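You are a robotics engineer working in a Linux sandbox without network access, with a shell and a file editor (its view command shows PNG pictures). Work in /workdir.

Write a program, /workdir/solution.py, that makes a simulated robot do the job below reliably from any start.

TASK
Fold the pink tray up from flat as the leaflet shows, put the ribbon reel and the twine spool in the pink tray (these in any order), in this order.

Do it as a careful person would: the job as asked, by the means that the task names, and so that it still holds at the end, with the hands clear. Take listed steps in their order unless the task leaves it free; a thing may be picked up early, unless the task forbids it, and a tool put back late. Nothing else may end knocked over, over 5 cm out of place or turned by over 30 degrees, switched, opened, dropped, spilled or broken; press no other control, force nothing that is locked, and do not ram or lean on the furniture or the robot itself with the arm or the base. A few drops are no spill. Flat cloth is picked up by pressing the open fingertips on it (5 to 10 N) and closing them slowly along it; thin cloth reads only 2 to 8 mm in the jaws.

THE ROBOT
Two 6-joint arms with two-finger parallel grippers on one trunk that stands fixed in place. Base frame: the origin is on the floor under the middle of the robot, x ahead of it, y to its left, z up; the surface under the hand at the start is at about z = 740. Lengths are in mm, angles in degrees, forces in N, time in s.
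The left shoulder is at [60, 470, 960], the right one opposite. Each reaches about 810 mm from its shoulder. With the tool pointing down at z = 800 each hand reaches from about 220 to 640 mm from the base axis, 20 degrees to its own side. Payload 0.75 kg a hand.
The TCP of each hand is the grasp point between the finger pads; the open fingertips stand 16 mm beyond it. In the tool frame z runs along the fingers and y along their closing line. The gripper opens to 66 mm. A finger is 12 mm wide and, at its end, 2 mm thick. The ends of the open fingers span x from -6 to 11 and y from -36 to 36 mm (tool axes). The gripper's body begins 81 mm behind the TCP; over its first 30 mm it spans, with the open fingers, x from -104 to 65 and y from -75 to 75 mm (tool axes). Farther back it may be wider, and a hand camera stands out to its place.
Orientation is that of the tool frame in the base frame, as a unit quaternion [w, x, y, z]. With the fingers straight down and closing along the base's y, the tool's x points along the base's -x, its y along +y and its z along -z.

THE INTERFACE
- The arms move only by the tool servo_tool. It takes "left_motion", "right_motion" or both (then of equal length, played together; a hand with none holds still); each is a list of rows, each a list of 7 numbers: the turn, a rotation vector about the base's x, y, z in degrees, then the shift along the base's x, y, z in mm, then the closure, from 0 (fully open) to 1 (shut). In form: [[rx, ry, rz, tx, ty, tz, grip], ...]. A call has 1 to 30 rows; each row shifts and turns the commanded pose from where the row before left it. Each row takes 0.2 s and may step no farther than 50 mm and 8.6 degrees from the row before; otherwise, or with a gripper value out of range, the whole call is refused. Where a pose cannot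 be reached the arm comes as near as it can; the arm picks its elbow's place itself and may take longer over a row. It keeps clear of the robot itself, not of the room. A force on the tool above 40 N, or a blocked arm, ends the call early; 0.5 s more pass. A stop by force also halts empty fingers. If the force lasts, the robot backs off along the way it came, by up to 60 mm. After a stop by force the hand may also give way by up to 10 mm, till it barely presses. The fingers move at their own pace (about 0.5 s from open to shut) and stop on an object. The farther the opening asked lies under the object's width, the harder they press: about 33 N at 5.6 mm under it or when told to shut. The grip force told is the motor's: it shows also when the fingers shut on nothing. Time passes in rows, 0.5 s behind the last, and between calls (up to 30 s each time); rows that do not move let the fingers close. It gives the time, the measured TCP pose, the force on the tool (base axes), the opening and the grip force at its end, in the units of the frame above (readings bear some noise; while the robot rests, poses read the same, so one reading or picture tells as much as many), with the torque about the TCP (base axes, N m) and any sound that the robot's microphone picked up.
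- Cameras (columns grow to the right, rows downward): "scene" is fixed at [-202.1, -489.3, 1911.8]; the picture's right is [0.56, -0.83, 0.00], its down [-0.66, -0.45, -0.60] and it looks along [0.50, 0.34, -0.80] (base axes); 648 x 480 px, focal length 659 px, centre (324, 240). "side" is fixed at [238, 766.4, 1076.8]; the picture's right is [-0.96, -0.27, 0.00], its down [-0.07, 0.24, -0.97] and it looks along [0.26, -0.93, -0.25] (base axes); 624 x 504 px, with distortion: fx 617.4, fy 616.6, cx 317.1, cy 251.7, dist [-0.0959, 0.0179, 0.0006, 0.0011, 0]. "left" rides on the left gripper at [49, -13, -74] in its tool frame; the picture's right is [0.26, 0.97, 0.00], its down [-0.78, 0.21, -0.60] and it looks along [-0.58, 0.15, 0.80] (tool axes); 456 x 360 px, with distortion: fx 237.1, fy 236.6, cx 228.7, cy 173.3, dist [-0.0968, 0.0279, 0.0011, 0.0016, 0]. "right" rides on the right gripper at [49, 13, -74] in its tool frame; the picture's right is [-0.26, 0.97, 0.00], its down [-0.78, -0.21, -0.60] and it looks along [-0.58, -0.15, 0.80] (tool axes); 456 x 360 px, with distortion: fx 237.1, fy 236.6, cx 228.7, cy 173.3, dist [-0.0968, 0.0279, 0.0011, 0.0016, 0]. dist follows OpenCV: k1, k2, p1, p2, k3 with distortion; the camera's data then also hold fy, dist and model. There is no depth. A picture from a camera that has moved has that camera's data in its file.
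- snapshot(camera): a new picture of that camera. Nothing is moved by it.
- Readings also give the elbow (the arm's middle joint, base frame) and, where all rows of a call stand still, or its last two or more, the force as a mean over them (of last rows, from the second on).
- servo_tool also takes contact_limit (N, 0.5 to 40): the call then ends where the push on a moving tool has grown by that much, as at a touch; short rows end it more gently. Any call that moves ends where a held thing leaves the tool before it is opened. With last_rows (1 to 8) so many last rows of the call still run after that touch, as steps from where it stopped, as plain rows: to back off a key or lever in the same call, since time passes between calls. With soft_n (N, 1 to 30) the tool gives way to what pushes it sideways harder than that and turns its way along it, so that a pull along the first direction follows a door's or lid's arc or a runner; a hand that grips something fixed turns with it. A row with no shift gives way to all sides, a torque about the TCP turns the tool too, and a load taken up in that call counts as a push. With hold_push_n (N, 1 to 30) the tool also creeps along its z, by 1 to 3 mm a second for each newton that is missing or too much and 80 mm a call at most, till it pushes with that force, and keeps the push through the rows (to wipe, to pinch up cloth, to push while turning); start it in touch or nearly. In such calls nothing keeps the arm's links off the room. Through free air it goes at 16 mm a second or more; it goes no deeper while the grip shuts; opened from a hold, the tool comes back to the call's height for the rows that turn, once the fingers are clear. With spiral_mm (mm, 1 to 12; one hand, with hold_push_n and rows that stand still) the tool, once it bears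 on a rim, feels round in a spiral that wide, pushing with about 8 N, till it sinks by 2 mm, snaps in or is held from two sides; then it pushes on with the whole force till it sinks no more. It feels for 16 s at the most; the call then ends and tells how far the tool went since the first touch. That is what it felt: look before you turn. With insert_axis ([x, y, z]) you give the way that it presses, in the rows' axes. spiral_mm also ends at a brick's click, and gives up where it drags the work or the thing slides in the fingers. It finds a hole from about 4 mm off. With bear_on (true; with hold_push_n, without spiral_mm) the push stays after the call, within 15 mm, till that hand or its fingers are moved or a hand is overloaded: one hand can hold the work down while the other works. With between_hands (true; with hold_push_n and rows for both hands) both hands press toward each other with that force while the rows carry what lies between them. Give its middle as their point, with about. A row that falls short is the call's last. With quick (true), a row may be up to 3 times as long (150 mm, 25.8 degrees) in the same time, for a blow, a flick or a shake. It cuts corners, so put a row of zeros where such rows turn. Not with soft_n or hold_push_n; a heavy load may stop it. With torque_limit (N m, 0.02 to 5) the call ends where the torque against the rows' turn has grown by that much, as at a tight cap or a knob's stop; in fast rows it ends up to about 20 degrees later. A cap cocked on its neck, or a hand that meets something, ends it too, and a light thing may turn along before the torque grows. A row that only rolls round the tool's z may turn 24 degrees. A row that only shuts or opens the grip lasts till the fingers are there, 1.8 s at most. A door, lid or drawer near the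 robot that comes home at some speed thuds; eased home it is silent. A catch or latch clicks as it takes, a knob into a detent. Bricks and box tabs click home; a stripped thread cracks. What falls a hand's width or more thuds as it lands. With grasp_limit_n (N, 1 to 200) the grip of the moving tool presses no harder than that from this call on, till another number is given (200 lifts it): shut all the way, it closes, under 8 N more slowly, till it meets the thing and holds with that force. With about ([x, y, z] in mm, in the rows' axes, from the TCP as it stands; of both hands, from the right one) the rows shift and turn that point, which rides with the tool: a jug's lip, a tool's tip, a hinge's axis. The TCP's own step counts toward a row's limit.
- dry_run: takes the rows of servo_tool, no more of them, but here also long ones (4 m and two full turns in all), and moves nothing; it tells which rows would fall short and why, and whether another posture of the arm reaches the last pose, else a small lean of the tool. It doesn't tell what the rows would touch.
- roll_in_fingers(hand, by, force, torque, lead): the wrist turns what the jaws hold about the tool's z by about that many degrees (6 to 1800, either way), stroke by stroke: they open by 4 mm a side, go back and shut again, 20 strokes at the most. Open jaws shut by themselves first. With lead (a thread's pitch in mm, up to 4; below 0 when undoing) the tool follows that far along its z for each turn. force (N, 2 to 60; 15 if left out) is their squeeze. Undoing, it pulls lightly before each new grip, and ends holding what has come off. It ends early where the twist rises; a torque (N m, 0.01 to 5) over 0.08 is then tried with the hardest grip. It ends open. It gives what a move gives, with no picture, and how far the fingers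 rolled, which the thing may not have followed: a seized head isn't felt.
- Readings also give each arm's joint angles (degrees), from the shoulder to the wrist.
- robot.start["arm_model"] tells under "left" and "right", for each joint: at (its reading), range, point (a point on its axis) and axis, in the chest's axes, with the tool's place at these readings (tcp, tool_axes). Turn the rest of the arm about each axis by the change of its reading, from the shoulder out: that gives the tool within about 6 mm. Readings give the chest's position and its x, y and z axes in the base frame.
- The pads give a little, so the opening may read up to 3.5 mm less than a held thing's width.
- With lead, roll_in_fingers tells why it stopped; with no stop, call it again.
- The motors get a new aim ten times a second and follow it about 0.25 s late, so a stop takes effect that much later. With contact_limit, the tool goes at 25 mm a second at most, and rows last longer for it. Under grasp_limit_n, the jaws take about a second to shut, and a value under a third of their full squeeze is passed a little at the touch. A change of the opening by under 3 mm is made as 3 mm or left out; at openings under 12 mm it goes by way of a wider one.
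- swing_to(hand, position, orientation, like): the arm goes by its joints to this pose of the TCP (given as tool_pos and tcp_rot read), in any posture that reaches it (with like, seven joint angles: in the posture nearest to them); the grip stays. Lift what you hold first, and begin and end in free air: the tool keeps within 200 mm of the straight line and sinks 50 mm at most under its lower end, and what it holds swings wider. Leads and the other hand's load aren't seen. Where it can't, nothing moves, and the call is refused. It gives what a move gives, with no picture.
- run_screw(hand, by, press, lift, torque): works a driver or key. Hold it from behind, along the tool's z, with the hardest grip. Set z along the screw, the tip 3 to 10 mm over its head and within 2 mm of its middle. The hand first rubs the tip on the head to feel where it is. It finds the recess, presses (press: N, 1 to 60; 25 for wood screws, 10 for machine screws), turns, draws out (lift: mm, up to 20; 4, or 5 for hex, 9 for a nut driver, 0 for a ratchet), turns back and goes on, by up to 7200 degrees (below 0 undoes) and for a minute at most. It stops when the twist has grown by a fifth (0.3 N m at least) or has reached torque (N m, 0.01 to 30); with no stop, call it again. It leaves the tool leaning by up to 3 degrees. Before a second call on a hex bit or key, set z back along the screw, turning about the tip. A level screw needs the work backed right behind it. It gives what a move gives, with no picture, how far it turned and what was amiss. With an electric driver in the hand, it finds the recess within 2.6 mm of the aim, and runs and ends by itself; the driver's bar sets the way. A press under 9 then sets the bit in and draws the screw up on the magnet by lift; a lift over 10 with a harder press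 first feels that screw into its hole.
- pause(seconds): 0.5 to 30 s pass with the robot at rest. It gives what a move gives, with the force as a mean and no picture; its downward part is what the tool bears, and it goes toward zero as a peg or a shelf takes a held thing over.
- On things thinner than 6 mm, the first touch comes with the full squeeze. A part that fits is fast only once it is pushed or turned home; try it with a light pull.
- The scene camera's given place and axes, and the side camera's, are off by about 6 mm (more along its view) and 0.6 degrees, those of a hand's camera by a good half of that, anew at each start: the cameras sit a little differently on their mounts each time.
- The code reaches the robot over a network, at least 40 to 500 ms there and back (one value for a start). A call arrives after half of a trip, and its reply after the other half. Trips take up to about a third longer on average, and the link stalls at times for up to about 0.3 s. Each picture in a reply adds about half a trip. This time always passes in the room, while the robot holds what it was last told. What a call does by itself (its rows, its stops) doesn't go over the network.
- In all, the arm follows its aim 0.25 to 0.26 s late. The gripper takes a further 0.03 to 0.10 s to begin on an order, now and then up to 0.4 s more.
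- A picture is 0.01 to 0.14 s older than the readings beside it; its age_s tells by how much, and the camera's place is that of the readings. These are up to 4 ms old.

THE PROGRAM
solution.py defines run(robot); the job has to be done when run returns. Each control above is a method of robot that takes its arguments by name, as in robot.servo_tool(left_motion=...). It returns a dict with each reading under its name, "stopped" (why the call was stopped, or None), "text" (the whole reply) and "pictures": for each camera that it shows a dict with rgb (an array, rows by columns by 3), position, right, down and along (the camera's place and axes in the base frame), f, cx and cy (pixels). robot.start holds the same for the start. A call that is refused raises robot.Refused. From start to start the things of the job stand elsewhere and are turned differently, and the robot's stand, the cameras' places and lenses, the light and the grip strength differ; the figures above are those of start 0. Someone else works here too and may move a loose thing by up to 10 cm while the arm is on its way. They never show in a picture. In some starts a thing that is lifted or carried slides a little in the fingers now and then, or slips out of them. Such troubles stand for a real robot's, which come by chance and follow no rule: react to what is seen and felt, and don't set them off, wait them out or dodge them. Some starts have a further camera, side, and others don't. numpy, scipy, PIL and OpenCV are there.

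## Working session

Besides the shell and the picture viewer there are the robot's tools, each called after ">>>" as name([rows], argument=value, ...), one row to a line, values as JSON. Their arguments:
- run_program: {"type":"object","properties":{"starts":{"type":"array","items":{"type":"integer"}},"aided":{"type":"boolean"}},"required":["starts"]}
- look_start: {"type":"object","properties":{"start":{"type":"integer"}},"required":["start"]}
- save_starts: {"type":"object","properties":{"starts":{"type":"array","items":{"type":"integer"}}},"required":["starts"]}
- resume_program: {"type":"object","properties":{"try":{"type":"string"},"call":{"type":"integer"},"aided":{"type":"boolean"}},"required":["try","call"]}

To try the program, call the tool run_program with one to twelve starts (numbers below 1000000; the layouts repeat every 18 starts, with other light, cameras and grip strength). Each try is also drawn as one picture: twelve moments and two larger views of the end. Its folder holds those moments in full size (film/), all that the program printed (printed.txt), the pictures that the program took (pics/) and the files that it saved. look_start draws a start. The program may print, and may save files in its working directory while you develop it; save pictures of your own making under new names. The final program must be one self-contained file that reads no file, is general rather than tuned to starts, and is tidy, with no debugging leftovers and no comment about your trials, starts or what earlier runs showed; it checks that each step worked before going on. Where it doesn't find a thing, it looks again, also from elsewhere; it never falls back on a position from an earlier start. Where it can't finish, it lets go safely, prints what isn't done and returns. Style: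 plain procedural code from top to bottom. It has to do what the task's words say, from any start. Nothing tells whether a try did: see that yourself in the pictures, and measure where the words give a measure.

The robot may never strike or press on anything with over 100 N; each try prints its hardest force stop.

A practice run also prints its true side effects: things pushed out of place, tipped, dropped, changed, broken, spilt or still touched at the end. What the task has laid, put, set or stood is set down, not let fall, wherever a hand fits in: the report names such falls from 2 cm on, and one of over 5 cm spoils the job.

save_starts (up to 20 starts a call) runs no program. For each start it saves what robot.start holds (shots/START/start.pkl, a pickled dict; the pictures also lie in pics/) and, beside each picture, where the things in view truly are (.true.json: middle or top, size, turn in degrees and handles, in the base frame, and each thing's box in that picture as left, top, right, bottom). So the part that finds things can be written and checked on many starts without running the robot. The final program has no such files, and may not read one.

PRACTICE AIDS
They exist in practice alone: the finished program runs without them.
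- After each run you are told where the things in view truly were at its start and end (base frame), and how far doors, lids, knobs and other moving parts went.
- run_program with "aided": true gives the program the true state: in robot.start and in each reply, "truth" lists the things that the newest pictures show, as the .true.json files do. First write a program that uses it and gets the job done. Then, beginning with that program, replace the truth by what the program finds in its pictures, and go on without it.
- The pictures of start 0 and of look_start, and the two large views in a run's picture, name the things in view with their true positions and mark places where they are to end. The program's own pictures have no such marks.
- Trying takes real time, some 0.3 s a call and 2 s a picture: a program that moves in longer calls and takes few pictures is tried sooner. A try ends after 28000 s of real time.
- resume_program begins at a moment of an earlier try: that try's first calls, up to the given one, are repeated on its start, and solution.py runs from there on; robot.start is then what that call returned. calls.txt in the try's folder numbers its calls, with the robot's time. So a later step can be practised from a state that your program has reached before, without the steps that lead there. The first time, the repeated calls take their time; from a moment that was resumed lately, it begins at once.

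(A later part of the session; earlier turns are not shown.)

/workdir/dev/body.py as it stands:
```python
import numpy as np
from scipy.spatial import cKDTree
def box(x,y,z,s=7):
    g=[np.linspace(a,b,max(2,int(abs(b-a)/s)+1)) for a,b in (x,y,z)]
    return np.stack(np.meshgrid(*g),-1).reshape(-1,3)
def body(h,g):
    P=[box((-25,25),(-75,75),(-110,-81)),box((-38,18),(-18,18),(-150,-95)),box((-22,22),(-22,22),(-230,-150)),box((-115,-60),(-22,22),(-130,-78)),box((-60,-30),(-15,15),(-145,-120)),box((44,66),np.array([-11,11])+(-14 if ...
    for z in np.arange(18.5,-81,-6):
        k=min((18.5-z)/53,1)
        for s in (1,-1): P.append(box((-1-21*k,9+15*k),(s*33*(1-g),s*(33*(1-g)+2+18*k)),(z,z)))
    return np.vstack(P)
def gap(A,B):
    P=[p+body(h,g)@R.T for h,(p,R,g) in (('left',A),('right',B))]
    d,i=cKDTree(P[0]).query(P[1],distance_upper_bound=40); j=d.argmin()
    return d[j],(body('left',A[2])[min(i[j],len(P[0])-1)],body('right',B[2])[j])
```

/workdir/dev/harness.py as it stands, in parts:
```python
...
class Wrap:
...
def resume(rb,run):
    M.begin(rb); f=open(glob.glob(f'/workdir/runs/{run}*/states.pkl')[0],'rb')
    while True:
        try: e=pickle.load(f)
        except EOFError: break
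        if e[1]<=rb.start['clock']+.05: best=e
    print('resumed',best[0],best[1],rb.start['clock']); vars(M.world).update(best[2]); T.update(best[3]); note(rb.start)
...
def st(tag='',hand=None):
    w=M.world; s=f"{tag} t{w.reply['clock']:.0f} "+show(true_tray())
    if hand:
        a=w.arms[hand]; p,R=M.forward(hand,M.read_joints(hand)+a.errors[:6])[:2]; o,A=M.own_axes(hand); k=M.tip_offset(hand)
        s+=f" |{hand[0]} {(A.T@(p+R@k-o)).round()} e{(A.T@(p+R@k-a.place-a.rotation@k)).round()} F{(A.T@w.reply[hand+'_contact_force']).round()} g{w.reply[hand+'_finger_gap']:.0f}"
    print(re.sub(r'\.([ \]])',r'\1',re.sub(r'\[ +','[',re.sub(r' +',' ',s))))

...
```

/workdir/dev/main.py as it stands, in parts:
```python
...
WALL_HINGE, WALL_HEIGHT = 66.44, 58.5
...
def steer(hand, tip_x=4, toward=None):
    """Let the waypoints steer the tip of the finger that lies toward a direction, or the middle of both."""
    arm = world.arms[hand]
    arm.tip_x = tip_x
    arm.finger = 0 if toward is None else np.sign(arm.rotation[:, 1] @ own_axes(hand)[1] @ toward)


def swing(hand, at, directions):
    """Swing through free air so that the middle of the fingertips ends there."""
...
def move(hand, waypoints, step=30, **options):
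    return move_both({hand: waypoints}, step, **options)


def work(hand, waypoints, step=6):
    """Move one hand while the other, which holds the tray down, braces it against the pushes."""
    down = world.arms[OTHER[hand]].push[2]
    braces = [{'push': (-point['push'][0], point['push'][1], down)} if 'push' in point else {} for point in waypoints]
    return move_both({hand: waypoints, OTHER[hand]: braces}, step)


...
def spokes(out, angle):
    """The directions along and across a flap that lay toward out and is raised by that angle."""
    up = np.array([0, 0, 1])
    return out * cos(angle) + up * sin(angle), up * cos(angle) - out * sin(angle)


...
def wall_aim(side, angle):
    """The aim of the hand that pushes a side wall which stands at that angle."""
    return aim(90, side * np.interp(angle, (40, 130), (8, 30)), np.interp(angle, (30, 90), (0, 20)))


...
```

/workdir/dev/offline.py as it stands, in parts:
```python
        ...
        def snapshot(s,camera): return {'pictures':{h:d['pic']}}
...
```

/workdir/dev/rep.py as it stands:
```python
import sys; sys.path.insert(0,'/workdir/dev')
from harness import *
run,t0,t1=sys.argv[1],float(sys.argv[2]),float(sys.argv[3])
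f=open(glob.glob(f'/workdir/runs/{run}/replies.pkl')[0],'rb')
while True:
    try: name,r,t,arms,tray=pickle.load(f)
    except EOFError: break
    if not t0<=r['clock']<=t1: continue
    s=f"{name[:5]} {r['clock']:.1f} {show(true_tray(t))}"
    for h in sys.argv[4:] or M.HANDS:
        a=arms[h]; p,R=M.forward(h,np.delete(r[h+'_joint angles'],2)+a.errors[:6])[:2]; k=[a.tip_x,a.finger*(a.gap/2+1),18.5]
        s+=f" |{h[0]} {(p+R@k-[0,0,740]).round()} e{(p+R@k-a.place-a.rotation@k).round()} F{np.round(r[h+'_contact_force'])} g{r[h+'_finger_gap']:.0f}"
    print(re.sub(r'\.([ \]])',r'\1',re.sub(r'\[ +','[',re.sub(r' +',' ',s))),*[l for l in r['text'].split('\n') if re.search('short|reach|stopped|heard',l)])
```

>>> run_program(starts=[9,4,1,17], aided=true)

```text
start 9: the program crashed; ended at 258 s after 144 calls; force stops 0; side effects: ct box is still touched; picture: runs/043_start9/film.png
truly, at the start (base frame, mm): pink tray middle [352.0, 71.0, 741.0], turned -97.0 degrees; ribbon reel middle [463.0, 372.0, 750.0], turned -128.0 degrees; pink tray inside top [356.0, 70.0, 743.0], turned -97.0 degrees; twine spool middle [458.0, -329.0, 755.0], turned 75.0 degrees; pink tray right inner wall middle [326.0, -129.0, 741.0], turned to 0.0 degrees (shut 90.0, open 0.0); pink tray right wall top middle [330.0, -97.0, 741.0], turned to 0.0 degrees (shut 90.0, open 0.0); pink tray right outer wall middle [334.0, -65.0, 741.0], turned to 0.0 degrees (shut 90.0, open 0.0); pink tray right back ear middle [428.0, -75.0, 741.0], turned to 0.0 degrees (shut 90.0, open 0.0); pink tray right front ear middle [241.0, -50.0, 741.0], turned to 0.0 degrees (shut 90.0, open 0.0); pink tray left outer wall middle [370.0, 207.0, 741.0], turned to 0.0 degrees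 (shut 90.0, open 0.0); pink tray left front ear middle [276.0, 217.0, 741.0], turned to 0.0 degrees (shut 90.0, open 0.0); pink tray front wall middle [257.0, 83.0, 741.0], turned to 0.0 degrees (shut 90.0, open 0.0); pink tray back wall middle [447.0, 59.0, 741.0], turned to 0.0 degrees (shut 90.0, open 0.0); pink tray left wall top middle [374.0, 239.0, 741.0], turned to 0.0 degrees (shut 90.0, open 0.0); pink tray left inner wall middle [378.0, 271.0, 741.0], turned to 0.0 degrees (shut 90.0, open 0.0); pink tray left back ear middle [463.0, 192.0, 741.0], turned to 0.0 degrees (shut 90.0, open 0.0)
truly, at the end (base frame, mm): pink tray middle [347.0, 1.0, 741.0], turned -105.0 degrees; ribbon reel middle [463.0, 372.0, 750.0], turned -128.0 degrees; pink tray inside top [351.0, 0.0, 743.0], turned -105.0 degrees; twine spool middle [458.0, -329.0, 755.0], turned 75.0 degrees; pink tray front wall middle [255.0, 26.0, 742.0], turned to 0.1 degrees (shut 90.0, open 0.0); pink tray right outer wall middle [312.0, -132.0, 742.0], turned to 0.2 degrees (shut 90.0, open 0.0); pink tray right front ear middle [221.0, -105.0, 742.0], turned to 0.1 degrees (shut 90.0, open 0.0); pink tray back wall middle [439.0, -23.0, 747.0], turned to 10.1 degrees (shut 90.0, open 0.0); pink tray right back ear middle [403.0, -153.0, 746.0], turned to 0.0 degrees (shut 90.0, open 0.0); pink tray right wall top middle [303.0, -163.0, 742.0], turned to 0.1 degrees (shut 90.0, open 0.0); pink tray right inner wall middle [295.0, -194.0, 742.0], turned to 0.0 degrees (shut 90.0, open 0.0); pink tray left outer wall middle [382.0, 134.0, 742.0], turned to 0.1 degrees (shut 90.0, open 0.0); pink tray left front ear middle [290.0, 156.0, 742.0], turned to 0.0 degrees (shut 90.0, open 0.0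); pink tray left back ear middle [472.0, 107.0, 747.0], turned to 0.4 degrees (shut 90.0, open 0.0); pink tray left wall top middle [391.0, 165.0, 742.0], turned to -0.1 degrees (shut 90.0, open 0.0); pink tray left inner wall middle [399.0, 196.0, 742.0], turned to -0.1 degrees (shut 90.0, open 0.0)
truly, parts that move: pink tray right inner wall turns from 90 (shut) to 0 (open) degrees: 0 at the start, 0 to 0.1 on the way, 0 at the end; pink tray right wall top turns from 90 (shut) to 0 (open) degrees: 0 at the start, -0.1 to 0.2 on the way, 0.1 at the end; pink tray right outer wall turns from 90 (shut) to 0 (open) degrees: 0 at the start, 0 to 0.2 on the way, 0.2 at the end; pink tray right back ear turns from 90 (shut) to 0 (open) degrees: 0 at the start, 0 to 0 on the way, 0 at the end; pink tray right front ear turns from 90 (shut) to 0 (open) degrees: 0 at the start, 0 to 0.1 on the way, 0.1 at the end; pink tray left outer wall turns from 90 (shut) to 0 (open) degrees: 0 at the start, 0 to 0.2 on the way, 0.1 at the end; pink tray left front ear turns from 90 (shut) to 0 (open) degrees: 0 at the start, 0 to 0 on the way, 0 at the end; pink tray front wall turns from 90 (shut) to 0 (open) degrees: 0 at the start, 0 to 0.1 on the way, 0.1 at the end
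8 [357.6  71.9 740.    0.    0.   -8.1] x=352 y=71 yaw=-7
MARK cal1 t28.0 real27
 look v11 t46 m0.95 z-0.3  x=358/352 y=14/13 yaw=-4/-3 | 
 look v12 t62 m0.98 z0.4  x=352/347 y=6/5 yaw=-2/-1 | 
MARK drag t64.2 real60
18 1.5677576097587216 [354.5   4.3 740.    0.    0.   -2.1] x=347 y=5 yaw=-1
MARK cal2 t129.9 real133
 look v31 t133 m0.98 z0.4  x=353/347 y=5/5 yaw=-2/-1 wf=-0/0 efR=1/0 | 
 hold t144 x=347 y=5 yaw=-1 |l [-30 -50 3] e[0 0 0] F[0 -0 20] g0
 look v32 t145 m0.91 z0.2  x=354/347 y=4/5 yaw=-2/-1 wf=-0/0 efR=1/0 | 
 look v33 t162 m0.93 z-0.0  x=354/347 y=5/4 yaw=-4/-3 wf=-0/0 efR=1/0 | efL=1
 look v34 t178 m0.96 z0.0  x=355/347 y=5/4 yaw=-6/-5 wf=-0/0 efR=1/0 | efL=1
 look v35 t195 m0.96 z0.0  x=355/347 y=5/4 yaw=-8/-7 wf=0/0 efR=1/0 | efL=1
 look v36 t211 m0.99 z-0.2  x=354/347 y=3/3 yaw=-10/-9 wf=-0/0 efR=1/0 | efL=1
 look v37 t227 m0.96 z-0.1  x=354/347 y=3/2 yaw=-12/-11 wf=0/0 efR=0/0 | 
 look v38 t243 m0.99 z-0.2  x=353/347 y=3/2 yaw=-14/-13 wf=4/4 efR=1/0 | 
Traceback (most recent call last):
  File "solution.py", line 11, in run
    M.fold_wall(M.FAR); mark('far')
    ~~~~~~~~~~~^^^^^^^
  File "/workdir/dev/main.py", line 737, in fold_wall
    raise Trouble('a side wall did not stay up')
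main.Trouble: a side wall did not stay up

start 4: the program crashed; ended at 274 s after 144 calls; force stops 0; side effects: ct box is still touched; picture: runs/043_start4/film.png
truly, at the start (base frame, mm): pink tray middle [318.0, -91.0, 741.0], turned -68.0 degrees; ribbon reel middle [405.0, 260.0, 750.0], turned -64.0 degrees; pink tray inside top [322.0, -90.0, 743.0], turned -68.0 degrees; twine spool middle [386.0, -366.0, 755.0], turned 95.0 degrees; pink tray left back ear middle [355.0, 69.0, 741.0], turned to 0.0 degrees (shut 90.0, open 0.0); pink tray left outer wall middle [267.0, 36.0, 741.0], turned to 0.0 degrees (shut 90.0, open 0.0); pink tray left wall top middle [255.0, 66.0, 741.0], turned to 0.0 degrees (shut 90.0, open 0.0); pink tray back wall middle [407.0, -56.0, 741.0], turned to 0.0 degrees (shut 90.0, open 0.0); pink tray left inner wall middle [243.0, 96.0, 741.0], turned to 0.0 degrees (shut 90.0, open 0.0); pink tray left front ear middle [180.0, -2.0, 741.0], turned to 0.0 degrees (shut 90.0, open 0.0); pink tray right wall top middle [381.0, -249.0, 741.0], turned to 0.0 degrees (shut 90.0, open 0.0); pink tray right inner wall middle [393.0, -279.0, 741.0], turned to 0.0 degrees (shut 90.0, open 0.0); pink tray right outer wall middle [369.0, -219.0, 741.0], turned to 0.0 degrees (shut 90.0, open 0.0); pink tray front wall middle [229.0, -127.0, 741.0], turned to 0.0 degrees (shut 90.0, open 0.0); pink tray right front ear middle [281.0, -252.0, 741.0], turned to 0.0 degrees (shut 90.0, open 0.0); pink tray right back ear middle [456.0, -181.0, 741.0], turned to 0.0 degrees (shut 90.0, open 0.0)
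truly, at the end (base frame, mm): pink tray middle [330.0, -14.0, 741.0], turned -93.0 degrees; ribbon reel middle [405.0, 260.0, 750.0], turned -64.0 degrees; pink tray inside top [334.0, -14.0, 743.0], turned -93.0 degrees; twine spool middle [386.0, -366.0, 755.0], turned 95.0 degrees; pink tray front wall middle [235.0, -9.0, 742.0], turned to 0.0 degrees (shut 90.0, open 0.0); pink tray right outer wall middle [324.0, -151.0, 742.0], turned to 0.1 degrees (shut 90.0, open 0.0); pink tray back wall middle [426.0, -18.0, 742.0], turned to 0.0 degrees (shut 90.0, open 0.0); pink tray right front ear middle [230.0, -144.0, 742.0], turned to 0.0 degrees (shut 90.0, open 0.0); pink tray right back ear middle [418.0, -153.0, 742.0], turned to 0.0 degrees (shut 90.0, open 0.0); pink tray right wall top middle [323.0, -183.0, 742.0], turned to 0.1 degrees (shut 90.0, open 0.0); pink tray left outer wall middle [337.0, 124.0, 742.0], turned to 0.3 degrees (shut 90.0, open 0.0); pink tray right inner wall middle [321.0, -215.0, 742.0], turned to -0.0 degrees (shut 90.0, open 0.0); pink tray left front ear middle [243.0, 125.0, 742.0], turned to 0.1 degrees (shut 90.0, open 0.0); card tray leaflet middle [623.0, -92.0, 873.0], turned -78.0 degrees; pink tray left wall top middle [338.0, 156.0, 742.0], turned to 0.3 degrees (shut 90.0, open 0.0); pink tray left back ear middle [431.0, 116.0, 742.0], turned to 0.1 degrees (shut 90.0, open 0.0)
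truly, parts that move: pink tray left back ear turns from 90 (shut) to 0 (open) degrees: 0 at the start, 0 to 0.1 on the way, 0.1 at the end; pink tray left outer wall turns from 90 (shut) to 0 (open) degrees: 0 at the start, -0.1 to 0.3 on the way, 0.3 at the end; pink tray left wall top turns from 90 (shut) to 0 (open) degrees: 0 at the start, -0.1 to 0.3 on the way, 0.3 at the end; pink tray back wall turns from 90 (shut) to 0 (open) degrees: 0 at the start, 0 to 0.2 on the way, 0 at the end; pink tray left inner wall turns from 90 (shut) to 0 (open) degrees: 0 at the start, 0 to 0.1 on the way, 0.1 at the end; pink tray left front ear turns from 90 (shut) to 0 (open) degrees: 0 at the start, 0 to 0.1 on the way, 0.1 at the end; pink tray right wall top turns from 90 (shut) to 0 (open) degrees: 0 at the start, 0 to 0.2 on the way, 0.1 at the end; pink tray right inner wall turns from 90 (shut) to 0 (open) degrees: 0 at the start, 0 to 0 on the way, -0 at the end
8 [322.1 -87.7 740.    0.    0.   22.2] x=318 y=-91 yaw=22
MARK cal1 t29.6 real27
 look v11 t49 m0.99 z0.5  x=337/335 y=-19/-24 yaw=7/6 | 
 look v12 t65 m0.99 z0.2  x=337/333 y=-9/-13 yaw=4/4 | 
MARK drag t68.2 real64
18 0.8356340966238324 [336.5  -7.7 740.    0.    0.    4.1] x=333 y=-13 yaw=4
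MARK cal2 t139.6 real147
 look v31 t143 m0.99 z-0.3  x=336/333 y=-7/-13 yaw=4/4 wf=0/0 efR=0/0 | 
 hold t154 x=333 y=-13 yaw=4 |l [-29 -40 4] e[1 -2 1] F[2 -8 20] g0
 look v32 t156 m0.95 z-0.7  x=336/333 y=-8/-13 yaw=4/4 wf=-0/0 efR=1/0 | 
 look v33 t173 m0.96 z-0.1  x=337/332 y=-6/-13 yaw=3/3 wf=1/0 efR=-0/0 | 
 look v34 t190 m0.97 z0.1  x=336/332 y=-6/-13 yaw=2/2 wf=1/0 efR=-0/0 | 
 look v35 t208 m0.99 z-0.2  x=335/331 y=-7/-13 yaw=1/1 wf=1/0 efR=-0/0 | 
 look v36 t225 m0.99 z-0.5  x=335/331 y=-8/-13 yaw=0/0 wf=0/0 efR=0/0 | 
 look v37 t242 m0.97 z-0.1  x=336/331 y=-8/-14 yaw=-1/-1 wf=1/0 efR=0/0 | 
 look v38 t259 m0.97 z-0.4  x=334/330 y=-8/-13 yaw=-1/-2 wf=0/0 efR=-0/0 | 
Traceback (most recent call last):
  File "solution.py", line 11, in run
    M.fold_wall(M.FAR); mark('far')
    ~~~~~~~~~~~^^^^^^^
  File "/workdir/dev/main.py", line 737, in fold_wall
    raise Trouble('a side wall did not stay up')
main.Trouble: a side wall did not stay up

start 1: the program crashed; ended at 125 s after 90 calls; force stops 0; side effects: ct box is still touched; picture: runs/043_start1/film.png
truly, at the start (base frame, mm): pink tray middle [480.0, -112.0, 741.0], turned -97.0 degrees; ribbon reel middle [473.0, 233.0, 750.0], turned -115.0 degrees; pink tray inside top [484.0, -112.0, 743.0], turned -97.0 degrees; twine spool middle [505.0, -408.0, 755.0], turned 74.0 degrees; pink tray left front ear middle [403.0, 33.0, 741.0], turned to 0.0 degrees (shut 90.0, open 0.0); pink tray left wall top middle [501.0, 57.0, 741.0], turned to 0.0 degrees (shut 90.0, open 0.0); pink tray left inner wall middle [505.0, 88.0, 741.0], turned to 0.0 degrees (shut 90.0, open 0.0); pink tray left outer wall middle [497.0, 25.0, 741.0], turned to 0.0 degrees (shut 90.0, open 0.0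); pink tray front wall middle [385.0, -100.0, 741.0], turned to 0.0 degrees (shut 90.0, open 0.0); pink tray right front ear middle [370.0, -234.0, 741.0], turned to 0.0 degrees (shut 90.0, open 0.0); pink tray right inner wall middle [456.0, -312.0, 741.0], turned to 0.0 degrees (shut 90.0, open 0.0); pink tray right wall top middle [459.0, -280.0, 741.0], turned to 0.0 degrees (shut 90.0, open 0.0); pink tray right outer wall middle [463.0, -248.0, 741.0], turned to 0.0 degrees (shut 90.0, open 0.0); pink tray right back ear middle [557.0, -257.0, 741.0], turned to 0.0 degrees (shut 90.0, open 0.0); pink tray left back ear middle [591.0, 10.0, 741.0], turned to 0.0 degrees (shut 90.0, open 0.0); pink tray back wall middle [575.0, -124.0, 741.0], turned to 0.0 degrees (shut 90.0, open 0.0)
truly, at the end (base frame, mm): pink tray middle [389.0, -4.0, 741.0], turned -90.0 degrees; ribbon reel middle [472.0, 241.0, 750.0], turned -121.0 degrees; pink tray inside top [393.0, -4.0, 743.0], turned -90.0 degrees; twine spool middle [505.0, -408.0, 755.0], turned 74.0 degrees; pink tray front wall middle [293.0, -4.0, 742.0], turned to 0.0 degrees (shut 90.0, open 0.0); pink tray right outer wall middle [389.0, -141.0, 742.0], turned to 0.0 degrees (shut 90.0, open 0.0); pink tray right front ear middle [295.0, -138.0, 742.0], turned to 0.1 degrees (shut 90.0, open 0.0); pink tray back wall middle [485.0, -3.0, 742.0], turned to 0.0 degrees (shut 90.0, open 0.0); pink tray right wall top middle [389.0, -173.0, 742.0], turned to 0.2 degrees (shut 90.0, open 0.0); pink tray right back ear middle [483.0, -138.0, 742.0], turned to 0.0 degrees (shut 90.0, open 0.0); pink tray right inner wall middle [389.0, -205.0, 742.0], turned to 0.0 degrees (shut 90.0, open 0.0); pink tray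 left outer wall middle [389.0, 134.0, 741.0], turned to -0.0 degrees (shut 90.0, open 0.0); pink tray left front ear middle [295.0, 131.0, 742.0], turned to 0.0 degrees (shut 90.0, open 0.0); pink tray left wall top middle [389.0, 166.0, 742.0], turned to 0.0 degrees (shut 90.0, open 0.0); pink tray left back ear middle [483.0, 131.0, 742.0], turned to 0.0 degrees (shut 90.0, open 0.0); pink tray left inner wall middle [389.0, 198.0, 742.0], turned to 0.0 degrees (shut 90.0, open 0.0)
truly, parts that move: pink tray left front ear turns from 90 (shut) to 0 (open) degrees: 0 at the start, 0 to 0 on the way, 0 at the end; pink tray left wall top turns from 90 (shut) to 0 (open) degrees: 0 at the start, 0 to 0.1 on the way, 0 at the end; pink tray left inner wall turns from 90 (shut) to 0 (open) degrees: 0 at the start, 0 to 0 on the way, 0 at the end; pink tray left outer wall turns from 90 (shut) to 0 (open) degrees: 0 at the start, 0 to 0 on the way, -0 at the end; pink tray front wall turns from 90 (shut) to 0 (open) degrees: 0 at the start, 0 to 0 on the way, 0 at the end; pink tray right front ear turns from 90 (shut) to 0 (open) degrees: 0 at the start, 0 to 0.1 on the way, 0.1 at the end; pink tray right inner wall turns from 90 (shut) to 0 (open) degrees: 0 at the start, 0 to 0 on the way, 0 at the end; pink tray right wall top turns from 90 (shut) to 0 (open) degrees: 0 at the start, 0 to 0.2 on the way, 0.2 at the end
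8 [ 481.4 -109.3  740.     0.     0.    -6.6] x=480 y=-112 yaw=-7
MARK cal1 t23.3 real24
 look v11 t41 m0.96 z-0.9  x=404/404 y=-14/-15 yaw=-0/-1 | 
 look v12 t56 m0.93 z-1.3  x=389/389 y=-3/-4 yaw=0/0 | 
MARK drag t57.8 real57
18 0.8197561940129178 [388.6  -1.1 740.    0.    0.    0.5] x=389 y=-4
MARK cal2 t110.6 real119
 look v31 t114 m0.93 z-1.0  x=389/389 y=-1/-4 yaw=1/0 wf=1/0 efR=-0/0 | 
 hold t124 x=389 y=-4 |l [-29 -44 3] e[1 -0 0] F[-0 -0 22] g0
 look v32 t125 m0.94 z-1.1  x=388/389 y=-1/-4 yaw=0/0 wf=-0/0 efR=1/0 | 
Traceback (most recent call last):
  File "solution.py", line 11, in run
    M.fold_wall(M.FAR); mark('far')
    ~~~~~~~~~~~^^^^^^^
  File "/workdir/dev/main.py", line 734, in fold_wall
    swing(hand, (side * 100, u, 90), wall_aim(side, 0))
    ~~~~~^^^^^^^^^^^^^^^^^^^^^^^^^^^^^^^^^^^^^^^^^^^^^^
  File "/workdir/dev/main.py", line 183, in swing
    joints = inverse(hand, place, rotation)
  File "/workdir/dev/main.py", line 113, in inverse
    raise Trouble(f'the {hand} hand cannot reach {place.round()}')
main.Trouble: the right hand cannot reach [491. -81. 846.]

start 17: the program crashed; ended at 164 s after 90 calls; force stops 0; side effects: ct box is still touched; picture: runs/043_start17/film.png
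truly, at the start (base frame, mm): pink tray middle [384.0, -17.0, 741.0], turned -71.0 degrees; ribbon reel middle [462.0, 222.0, 750.0], turned -104.0 degrees; pink tray inside top [387.0, -16.0, 743.0], turned -71.0 degrees; twine spool middle [535.0, -433.0, 755.0], turned 68.0 degrees; pink tray right inner wall middle [451.0, -207.0, 741.0], turned to 0.0 degrees (shut 90.0, open 0.0); pink tray right wall top middle [440.0, -177.0, 741.0], turned to 0.0 degrees (shut 90.0, open 0.0); pink tray left outer wall middle [338.0, 113.0, 741.0], turned to 0.0 degrees (shut 90.0, open 0.0); pink tray right outer wall middle [430.0, -147.0, 741.0], turned to 0.0 degrees (shut 90.0, open 0.0); pink tray left wall top middle [327.0, 143.0, 741.0], turned to 0.0 degrees (shut 90.0, open 0.0); pink tray left front ear middle [250.0, 78.0, 741.0], turned to 0.0 degrees (shut 90.0, open 0.0); pink tray right front ear middle [340.0, -175.0, 741.0], turned to 0.0 degrees (shut 90.0, open 0.0); pink tray left inner wall middle [316.0, 173.0, 741.0], turned to 0.0 degrees (shut 90.0, open 0.0); pink tray left back ear middle [428.0, 141.0, 741.0], turned to 0.0 degrees (shut 90.0, open 0.0); pink tray right back ear middle [517.0, -113.0, 741.0], turned to 0.0 degrees (shut 90.0, open 0.0); pink tray front wall middle [293.0, -49.0, 741.0], turned to 0.0 degrees (shut 90.0, open 0.0); pink tray back wall middle [474.0, 15.0, 741.0], turned to 0.0 degrees (shut 90.0, open 0.0)
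truly, at the end (base frame, mm): pink tray middle [377.0, -2.0, 741.0], turned -87.0 degrees; ribbon reel middle [462.0, 222.0, 750.0], turned -104.0 degrees; pink tray inside top [381.0, -2.0, 743.0], turned -87.0 degrees; twine spool middle [535.0, -433.0, 755.0], turned 68.0 degrees; pink tray front wall middle [282.0, -7.0, 742.0], turned to 0.0 degrees (shut 90.0, open 0.0); pink tray right outer wall middle [385.0, -139.0, 742.0], turned to 0.0 degrees (shut 90.0, open 0.0); pink tray right front ear middle [291.0, -142.0, 742.0], turned to 0.0 degrees (shut 90.0, open 0.0); pink tray back wall middle [473.0, 3.0, 742.0], turned to 0.0 degrees (shut 90.0, open 0.0); pink tray right wall top middle [387.0, -172.0, 742.0], turned to 0.2 degrees (shut 90.0, open 0.0); pink tray right inner wall middle [388.0, -203.0, 742.0], turned to -0.0 degrees (shut 90.0, open 0.0); pink tray right back ear middle [479.0, -131.0, 742.0], turned to 0.0 degrees (shut 90.0, open 0.0); pink tray left outer wall middle [370.0, 135.0, 742.0], turned to 0.0 degrees (shut 90.0, open 0.0); pink tray left front ear middle [276.0, 127.0, 742.0], turned to 0.0 degrees (shut 90.0, open 0.0); pink tray left wall top middle [368.0, 168.0, 742.0], turned to 0.4 degrees (shut 90.0, open 0.0); pink tray left back ear middle [464.0, 138.0, 742.0], turned to 0.0 degrees (shut 90.0, open 0.0); pink tray left inner wall middle [366.0, 199.0, 742.0], turned to -0.0 degrees (shut 90.0, open 0.0)
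truly, parts that move: pink tray right inner wall turns from 90 (shut) to 0 (open) degrees: 0 at the start, 0 to 0 on the way, -0 at the end; pink tray right wall top turns from 90 (shut) to 0 (open) degrees: 0 at the start, 0 to 0.2 on the way, 0.2 at the end; pink tray left outer wall turns from 90 (shut) to 0 (open) degrees: 0 at the start, 0 to 0 on the way, 0 at the end; pink tray right outer wall turns from 90 (shut) to 0 (open) degrees: 0 at the start, 0 to 0 on the way, 0 at the end; pink tray left wall top turns from 90 (shut) to 0 (open) degrees: 0 at the start, 0 to 0.4 on the way, 0.4 at the end; pink tray left front ear turns from 90 (shut) to 0 (open) degrees: 0 at the start, 0 to 0 on the way, 0 at the end; pink tray right front ear turns from 90 (shut) to 0 (open) degrees: 0 at the start, 0 to 0 on the way, 0 at the end; pink tray left inner wall turns from 90 (shut) to 0 (open) degrees: 0 at the start, 0 to 0 on the way, -0 at the end
8 [386.4 -20.3 740.    0.    0.   19.1] x=384 y=-17 yaw=19
MARK cal1 t32.5 real28
 look v11 t52 m0.97 z-0.5  x=383/381 y=-9/-5 yaw=5/5 | 
 look v12 t69 m0.98 z0.4  x=379/377 y=-5/-2 yaw=3/3 | 
MARK drag t72.3 real60
18 1.6243837930980727 [380.4  -4.3 740.    0.    0.    2.8] x=377 y=-2 yaw=3
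MARK cal2 t145.4 real137
 look v31 t149 m0.97 z-0.7  x=380/377 y=-5/-2 yaw=3/3 wf=-0/0 efR=1/0 | 
 hold t162 x=377 y=-2 yaw=3 |l [-30 -41 3] e[-0 -1 0] F[2 -4 21] g0
 look v32 t163 m0.95 z0.2  x=380/377 y=-5/-2 yaw=3/3 wf=0/0 efR=1/0 | 
Traceback (most recent call last):
  File "solution.py", line 11, in run
    M.fold_wall(M.FAR); mark('far')
    ~~~~~~~~~~~^^^^^^^
  File "/workdir/dev/main.py", line 734, in fold_wall
    swing(hand, (side * 100, u, 90), wall_aim(side, 0))
    ~~~~~^^^^^^^^^^^^^^^^^^^^^^^^^^^^^^^^^^^^^^^^^^^^^^
  File "/workdir/dev/main.py", line 183, in swing
    joints = inverse(hand, place, rotation)
  File "/workdir/dev/main.py", line 113, in inverse
    raise Trouble(f'the {hand} hand cannot reach {place.round()}')
main.Trouble: the right hand cannot reach [486. -76. 846.]
```

```bash
cd /workdir; ls runs/030_start9 runs/043_start9 | head -40; for r in 026 027 028 029 030 031 032 033 034; do echo == $r; grep -E '^(in|to[0-9]+|free|fold|done|dragged)' runs/${r}_start9/printed.txt | head -14 | cut -c1-150; done
```

```text
runs/030_start9:
calls.txt
film
film.png
printed.txt
solution.py

runs/043_start9:
calls.txt
film
film.png
pics
printed.txt
replies.pkl
solution.py
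states.pkl
v001.pkl
v002.pkl
v003.pkl
v004.pkl
v005.pkl
v006.pkl
v007.pkl
v008.pkl
v009.pkl
v010.pkl
v011.pkl
v012.pkl
v013.pkl
v014.pkl
v015.pkl
v016.pkl
v017.pkl
v018.pkl
v019.pkl
v020.pkl
v021.pkl
v022.pkl
v023.pkl
v024.pkl
== 026
== 027
== 028
== 029
in t27 @386,-23,741 y-93 |l [-31 14 2] e[-1.4 -0.6 -1.1] F[-11 -1 14] |r [128 -2 3] e[3.1 -1.7 2.9] F[9 -3 10]
free t34 @380,-23,741 y-95 f=1 |r [131 -0 3] e[-0.3 -0.1 -29 ] F[-17 -17 19] g63.6
fold58 t41 @376,-23,741 y-97 f=1 |r [114 -56 3] e[18.2 -10.6 -35.6] F[12 3 -3]
fold91 t44 @371,-25,741 y-101 |r [54 -38 6] e[-13.2 7.3 -41.9] F[1 -2 7]
fold127 t47 @371,-25,741 y-101 |r [46 -38 6] e[6.7 6.8 -33.9] F[8 2 14]
fold148 t50 @370,-25,741 y-101 |r [41 -42 5] e[13.7 3.2 -22.6] F[15 6 29] g64.8
== 030
== 031
in t28 @386,-23,741 y-93 |l [-30 -19 3] e[0.3 0 -0.3] F[-11 -2 15] |r [128 -51 3] e[2.8 -1.8 2.6] F[16 3 11]
free t38 @380,-24,741 y-96 f=9 |r [131 -48 32] e[-0.7 1.4 0.4] F[-10 -7 2]
fold57 t44 @379,-25,741 y-97 f=47 |r [96 -62 36] e[-0.3 -1.3 -2.4] F[7 4 -7]
fold90 t47 @379,-25,741 y-97 f=83 |r [65 -59 50] e[-2.9 1.8 2.3] F[0 -5 4]
fold129 t51 @379,-25,741 y-97 eLf=-2 eRf=-2 f=136 |r [26 -55 35] e[-11.9 5.6 -3.3] F[-2 -4 7]
fold147 t53 @379,-25,741 y-97 eLf=-18 eRf=-18 f=144 |r [22 -55 30] e[-5.9 5.7 2.2] F[8 6 17]
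fold162 t54 @379,-25,741 y-97 eLf=-44 eRf=-44 f=152 |r [19 -55 25] e[-3.1 5.6 7.5] F[3 3 23] g64.5
done t65 @379,-25,741 y-97 eLf=-35 eRf=-35 f=87
== 032
in t29 @386,-24,741 y-93 |l [-30 -18 3] e[0.3 0.6 -0.4] F[-8 1 21] |r [127 -63 2] e[2.6 -2 1.9] F[2 -6 5]
free t39 @384,-25,741 y-94 f=8 |r [131 -60 32] e[-0.2 1.4 -0.1] F[-11 -10 2]
fold59 t45 @384,-25,741 y-94 f=54 |r [98 -60 41] e[2.9 0.7 2 ] F[14 10 -4]
fold89 t48 @384,-25,741 y-94 f=88 |r [67 -59 53] e[-1.4 2.2 4.8] F[8 5 -2]
fold128 t51 @384,-25,741 y-94 eLf=-1 eRf=-1 f=135 |r [34 -58 38] e[-5.2 3.4 -1.1] F[-2 -5 6]
fold149 t53 @384,-25,741 y-94 eLf=-15 eRf=-15 f=142 |r [30 -58 34] e[2.3 3 7.1] F[10 5 12]
fold152 t54 @384,-25,741 y-94 eLf=-22 eRf=-22 f=145 |r [28 -58 32] e[2.2 3.1 7.3] F[10 6 14]
done t65 @384,-25,741 y-94 eLf=-9 eRf=-9 f=81
in t76 @384,-25,741 y-94 eLf=-9 eRf=-9 f=81 |l [31 -16 3] e[1 2 0.3] F[2 4 19] |r [-131 -62 2] e[-6.7 -1.6 1.8] F[-13 -3 15] g63.6
free t86 @384,-25,741 y-94 eLf=-9 eRf=-9 f=81 n=1 |r [-130 -61 32] e[1.6 -0.7 -0.4] F[1 1 2]
fold58 t93 @384,-24,741 y-94 eLf=-9 eRf=-9 f=81 |r [-89 -62 40] e[8.2 -2.1 1.9] F[4 7 -5]
fold91 t96 @384,-24,741 y-94 eLf=-9 eRf=-9 f=81 |r [-57 -64 51] e[9.7 -3.6 2.5] F[4 7 -3]
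fold130 t99 @384,-24,741 y-94 eLf=-9 eRf=-9 f=81 |r [-27 -70 34] e[10.9 -10.4 -3.8] F[1 0 3]
fold148 t101 @384,-24,741 y-94 eLf=-9 eRf=-9 f=81 |r [-22 -70 20] e[5.4 -9.9 -7.5] F[-4 -4 4]
== 033
== 034
in t79 @384,-25,741 y-94 eLf=-9 eRf=-9 f=81 |r [-123 -61 1] e[0.9 -1.3 0.6] F[-12 -2 5]
to34 t84 @384,-25,741 y-94 eLf=-9 eRf=-9 f=81 n=25 |r [-118 -61 25] e[-1.8 -1.3 -6.7] F[-10 2 -7]
free t86 @384,-25,741 y-94 eLf=-9 eRf=-9 f=81 n=7
in t90 @384,-25,741 y-94 eLf=-9 eRf=-9 f=81 n=7 |r [-122 -60 1] e[1 -0.1 0.5] F[-10 1 4]
to41 t96 @384,-25,741 y-94 eLf=-9 eRf=-9 f=81 n=32 |r [-114 -60 24] e[-2.7 -0.3 -6.7] F[-11 0 -5]
free t98 @384,-25,741 y-94 eLf=-9 eRf=-9 f=81 n=11
fold89 t105 @384,-25,741 y-94 eLf=-9 eRf=-9 f=81 n=83 |r [-72 -57 46] e[-3.5 2.8 -2.2] F[-0 9 -5]
fold155 t111 @384,-25,741 y-94 eLf=-9 eLn=-35 eRf=-9 eRn=-35 f=81 n=150 |r [-27 -58 26] e[-2.2 1.7 3.2] F[-12 -12 19]
done t121 @384,-26,741 y-94 eLf=-9 eLn=-23 eRf=-9 eRn=-23 f=81 n=79
```

```bash
cd /workdir; python3 dev/rep.py 043_start9 145 180 right; python3 dev/rep.py 043_start4 156 175 right; grep -n "" runs/043_start9/calls.txt | sed -n 86,100p | cut -c1-150
```

```text
swing 145.3 x=347 y=5 yaw=-1 |r [347 -155 138] e[4 100 -50] F[-5 -7 0] g66
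swing 147.9 x=347 y=5 yaw=-1 |r [450 -89 88] e[103 66 -50] F[-11 -10 0] g66
servo 149.3 x=347 y=5 yaw=-1 |r [482 -91 7] e[1 -0 -1] F[1 2 2] g66
servo 156.1 x=347 y=4 yaw=-3 efL=1 |r [434 -72 11] e[-32 19 -19] F[9 11 -4] g66
servo 157.7 x=347 y=4 yaw=-3 efL=1 |r [432 -74 16] e[-35 16 -14] F[10 11 -5] g66
servo 159.0 x=347 y=4 yaw=-3 efL=1 |r [482 -90 38] e[1 1 -2] F[-9 -9 1] g66
servo 160.2 x=347 y=4 yaw=-3 efL=1 |r [482 -89 89] e[1 1 -1] F[1 0 -4] g66
swing 161.8 x=347 y=4 yaw=-3 efL=1 |r [349 -155 138] e[-99 -65 44] F[5 8 -1] g66
swing 164.5 x=347 y=4 yaw=-3 efL=1 |r [448 -92 88] e[100 64 -50] F[-10 -9 1] g66
servo 165.8 x=347 y=4 yaw=-3 efL=1 |r [480 -95 8] e[2 -1 -0] F[1 0 1] g66
servo 172.6 x=347 y=4 yaw=-5 efL=1 |r [430 -73 14] e[-34 20 -16] F[8 10 -4] g66
servo 174.1 x=347 y=4 yaw=-5 efL=1 |r [428 -75 17] e[-36 18 -14] F[10 9 -5] g66
servo 175.4 x=347 y=4 yaw=-5 efL=1 |r [478 -92 39] e[-1 1 -1] F[-10 -8 2] g66
servo 176.6 x=347 y=4 yaw=-5 efL=1 |r [478 -93 90] e[-1 1 0] F[1 1 -4] g66
swing 178.2 x=347 y=4 yaw=-5 efL=1 |r [344 -154 138] e[-101 -62 44] F[6 7 -1] g66
swing 158.8 x=333 y=-13 yaw=4 |r [441 -79 89] e[94 88 -49] F[-10 -10 0] g66
servo 160.2 x=333 y=-13 yaw=4 |r [475 -77 9] e[3 -0 1] F[1 1 3] g66
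servo 167.1 x=332 y=-13 yaw=3 |r [426 -62 13] e[-32 16 -17] F[9 10 -4] g66
servo 168.6 x=332 y=-13 yaw=3 |r [424 -64 16] e[-33 14 -14] F[8 9 -5] g66
servo 170.0 x=332 y=-13 yaw=3 |r [472 -76 38] e[-0 0 -2] F[-10 -9 1] g66
servo 171.2 x=332 y=-13 yaw=3 |r [473 -76 90] e[1 0 -0] F[1 -2 -3] g66
swing 173.1 x=332 y=-13 yaw=3 |r [349 -167 139] e[-90 -88 44] F[6 6 -1] g66
86:86 140.5 s swing_to
87:87 142.2 s servo_tool
88:88 144.1 s servo_tool
89:89 145.3 s swing_to
90:90 145.5 s snapshot
91:91 147.9 s swing_to
92:92 149.3 s servo_tool
93:93 156.1 s servo_tool
94:94 157.7 s servo_tool
95:95 159.0 s servo_tool
96:96 160.2 s servo_tool
97:97 161.8 s swing_to
98:98 162.0 s snapshot
99:99 164.5 s swing_to
100:100 165.8 s servo_tool
```

```bash
cd /workdir; cat runs/034_start9/solution.py | head -30; cat > solution.py <<'E'
import sys; sys.path.insert(0,'/workdir/dev')
from harness import *
from main import *
def run(robot):
    resume(Wrap(robot),'043_start9'); w=M.world; hand='right'; side=1; out=np.array([1,0,0.]); u=89
    swing(hand,(side*100,u,90),wall_aim(side,0)); steer(hand,4,out)
    pivot=np.array([side*WALL_HINGE,u,1.5]); first=pivot+58.5*out-(0,0,1.5); down=np.array([0,0,-4.])
    move(hand,[{'at':first+6*out+(0,0,10)}]); st('a',hand)
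    for wp in [{'at': first + 5 * out + (0, 0, 4)}, {'at': first + 5 * out}, {'push': down},{'push':2*down},{'push':down},
           {'at': first + 2 * out, 'push': down - 2 * out}, {'at': first - out, 'push': down - 3 * out},
           {'push': down - 7 * out}, {'push': down - 10 * out}, 
           {'push': down / 2 - 10 * out}, {'push': -10 * out}]:
        work(hand,[wp]); st(str(wp.get('push')),hand)
    robot.snapshot(camera='right')
    for a in (1.5,3,4.5,6,7.5,9,12):
        al,ac=spokes(out,a); work(hand,[{'at':pivot+58.5*al-1.5*ac,'push':4.5*a/58.5*ac-10*al}]); st(str(a),hand)
E
```

```text
import sys; sys.path.insert(0,'/workdir/dev')
from fold import *
def run(robot):
    init(robot,9); load('032','a'); fix()
    wall(-1,'right',tilt=7); save('a')
    hold('left',0,50,12,14)
    ear(1,'right'); ear(-1,'right'); save('b')
    endlift('right'); save('c')
    roll('right')
    snap('side')
    save()
```

>>> resume_program(try="043_start9", call=90, aided=true)

```text
start 9: the program crashed; ended at 157 s after 11 calls; force stops 0; side effects: ct box is still touched; ct box back is still touched; picture: runs/044_start9/film.png
truly, at the start (base frame, mm): pink tray middle [352.0, 71.0, 741.0], turned -97.0 degrees; ribbon reel middle [463.0, 372.0, 750.0], turned -128.0 degrees; pink tray inside top [356.0, 70.0, 743.0], turned -97.0 degrees; twine spool middle [458.0, -329.0, 755.0], turned 75.0 degrees; pink tray right inner wall middle [326.0, -129.0, 741.0], turned to 0.0 degrees (shut 90.0, open 0.0); pink tray right wall top middle [330.0, -97.0, 741.0], turned to 0.0 degrees (shut 90.0, open 0.0); pink tray right outer wall middle [334.0, -65.0, 741.0], turned to 0.0 degrees (shut 90.0, open 0.0); pink tray right back ear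 middle [428.0, -75.0, 741.0], turned to 0.0 degrees (shut 90.0, open 0.0); pink tray right front ear middle [241.0, -50.0, 741.0], turned to 0.0 degrees (shut 90.0, open 0.0); pink tray left outer wall middle [370.0, 207.0, 741.0], turned to 0.0 degrees (shut 90.0, open 0.0); pink tray left front ear middle [276.0, 217.0, 741.0], turned to 0.0 degrees (shut 90.0, open 0.0); pink tray front wall middle [257.0, 83.0, 741.0], turned to 0.0 degrees (shut 90.0, open 0.0); pink tray back wall middle [447.0, 59.0, 741.0], turned to 0.0 degrees (shut 90.0, open 0.0); pink tray left wall top middle [374.0, 239.0, 741.0], turned to 0.0 degrees (shut 90.0, open 0.0); pink tray left inner wall middle [378.0, 271.0, 741.0], turned to 0.0 degrees (shut 90.0, open 0.0); pink tray left back ear middle [463.0, 192.0, 741.0], turned to 0.0 degrees (shut 90.0, open 0.0)
truly, at the end (base frame, mm): pink tray middle [347.0, 5.0, 741.0], turned -91.0 degrees; ribbon reel middle [463.0, 372.0, 750.0], turned -128.0 degrees; pink tray inside top [351.0, 5.0, 743.0], turned -91.0 degrees; twine spool middle [458.0, -329.0, 755.0], turned 75.0 degrees; pink tray right back ear middle [438.0, -132.0, 742.0], turned to 0.0 degrees (shut 90.0, open 0.0); pink tray front wall middle [251.0, 7.0, 742.0], turned to 0.0 degrees (shut 90.0, open 0.0); pink tray back wall middle [442.0, 3.0, 742.0], turned to 0.0 degrees (shut 90.0, open 0.0); pink tray right outer wall middle [343.0, -133.0, 741.0], turned to 0.0 degrees (shut 90.0, open 0.0); pink tray right front ear middle [249.0, -128.0, 742.0], turned to 0.0 degrees (shut 90.0, open 0.0); pink tray right wall top middle [343.0, -165.0, 742.0], turned to 0.0 degrees (shut 90.0, open 0.0); pink tray right inner wall middle [342.0, -197.0, 742.0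], turned to 0.0 degrees (shut 90.0, open 0.0); pink tray left outer wall middle [350.0, 142.0, 741.0], turned to -0.0 degrees (shut 90.0, open 0.0); pink tray left front ear middle [256.0, 142.0, 742.0], turned to 0.0 degrees (shut 90.0, open 0.0); pink tray left wall top middle [351.0, 175.0, 742.0], turned to 0.2 degrees (shut 90.0, open 0.0); pink tray left back ear middle [444.0, 137.0, 742.0], turned to 0.0 degrees (shut 90.0, open 0.0); pink tray left inner wall middle [352.0, 206.0, 742.0], turned to 0.0 degrees (shut 90.0, open 0.0)
truly, parts that move: pink tray right inner wall turns from 90 (shut) to 0 (open) degrees: 0 at the start, 0 to 0.1 on the way, 0 at the end; pink tray right wall top turns from 90 (shut) to 0 (open) degrees: 0 at the start, -0.1 to 0.2 on the way, 0 at the end; pink tray right outer wall turns from 90 (shut) to 0 (open) degrees: 0 at the start, 0 to 0 on the way, 0 at the end; pink tray right back ear turns from 90 (shut) to 0 (open) degrees: 0 at the start, 0 to 0 on the way, 0 at the end; pink tray right front ear turns from 90 (shut) to 0 (open) degrees: 0 at the start, 0 to 0 on the way, 0 at the end; pink tray left outer wall turns from 90 (shut) to 0 (open) degrees: 0 at the start, 0 to 0 on the way, -0 at the end; pink tray left front ear turns from 90 (shut) to 0 (open) degrees: 0 at the start, 0 to 0 on the way, 0 at the end; pink tray front wall turns from 90 (shut) to 0 (open) degrees: 0 at the start, 0 to 0 on the way, 0 at the end
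resumed pre 145.3 145.5
a t149 x=347 y=5 yaw=-1 |r [132 90 10] e[1 1 -0] F[1 -1 2] g66
None t150 x=347 y=5 yaw=-1 |r [132 91 3] e[2 2 -1] F[-0 1 3] g66
None t151 x=347 y=5 yaw=-1 |r [131 91 1] e[1 2 1] F[-10 10 6] g66
[0 0 -4] t151 x=347 y=5 yaw=-1 |r [131 91 1] e[1 2 1] F[1 -1 6] g66
[0 0 -8] t152 x=347 y=5 yaw=-1 |r [131 91 1] e[1 2 1] F[4 -3 11] g65
[0 0 -4] t153 x=347 y=5 yaw=-1 |r [132 92 1] e[2 3 1] F[5 -5 7] g65
[-2 0 -4] t154 x=347 y=5 yaw=-1 |r [131 92 2] e[4 3 2] F[12 -8 -1] g66
[-3 0 -4] t155 x=347 y=5 yaw=-1 |r [127 92 1] e[3 3 1] F[13 -9 1] g66
[-7 0 -4] t156 x=347 y=5 yaw=-1 |r [127 92 2] e[3 3 2] F[6 4 1] g66
Traceback (most recent call last):
  File "solution.py", line 13, in run
    work(hand,[wp]); st(str(wp.get('push')),hand)
    ~~~~^^^^^^^^^^^
  File "/workdir/dev/main.py", line 252, in work
    return move_both({hand: waypoints, OTHER[hand]: braces}, step)
  File "/workdir/dev/main.py", line 239, in move_both
    raise Trouble(world.reply['stopped'] or 'a move fell short')
main.Trouble: a move fell short
```

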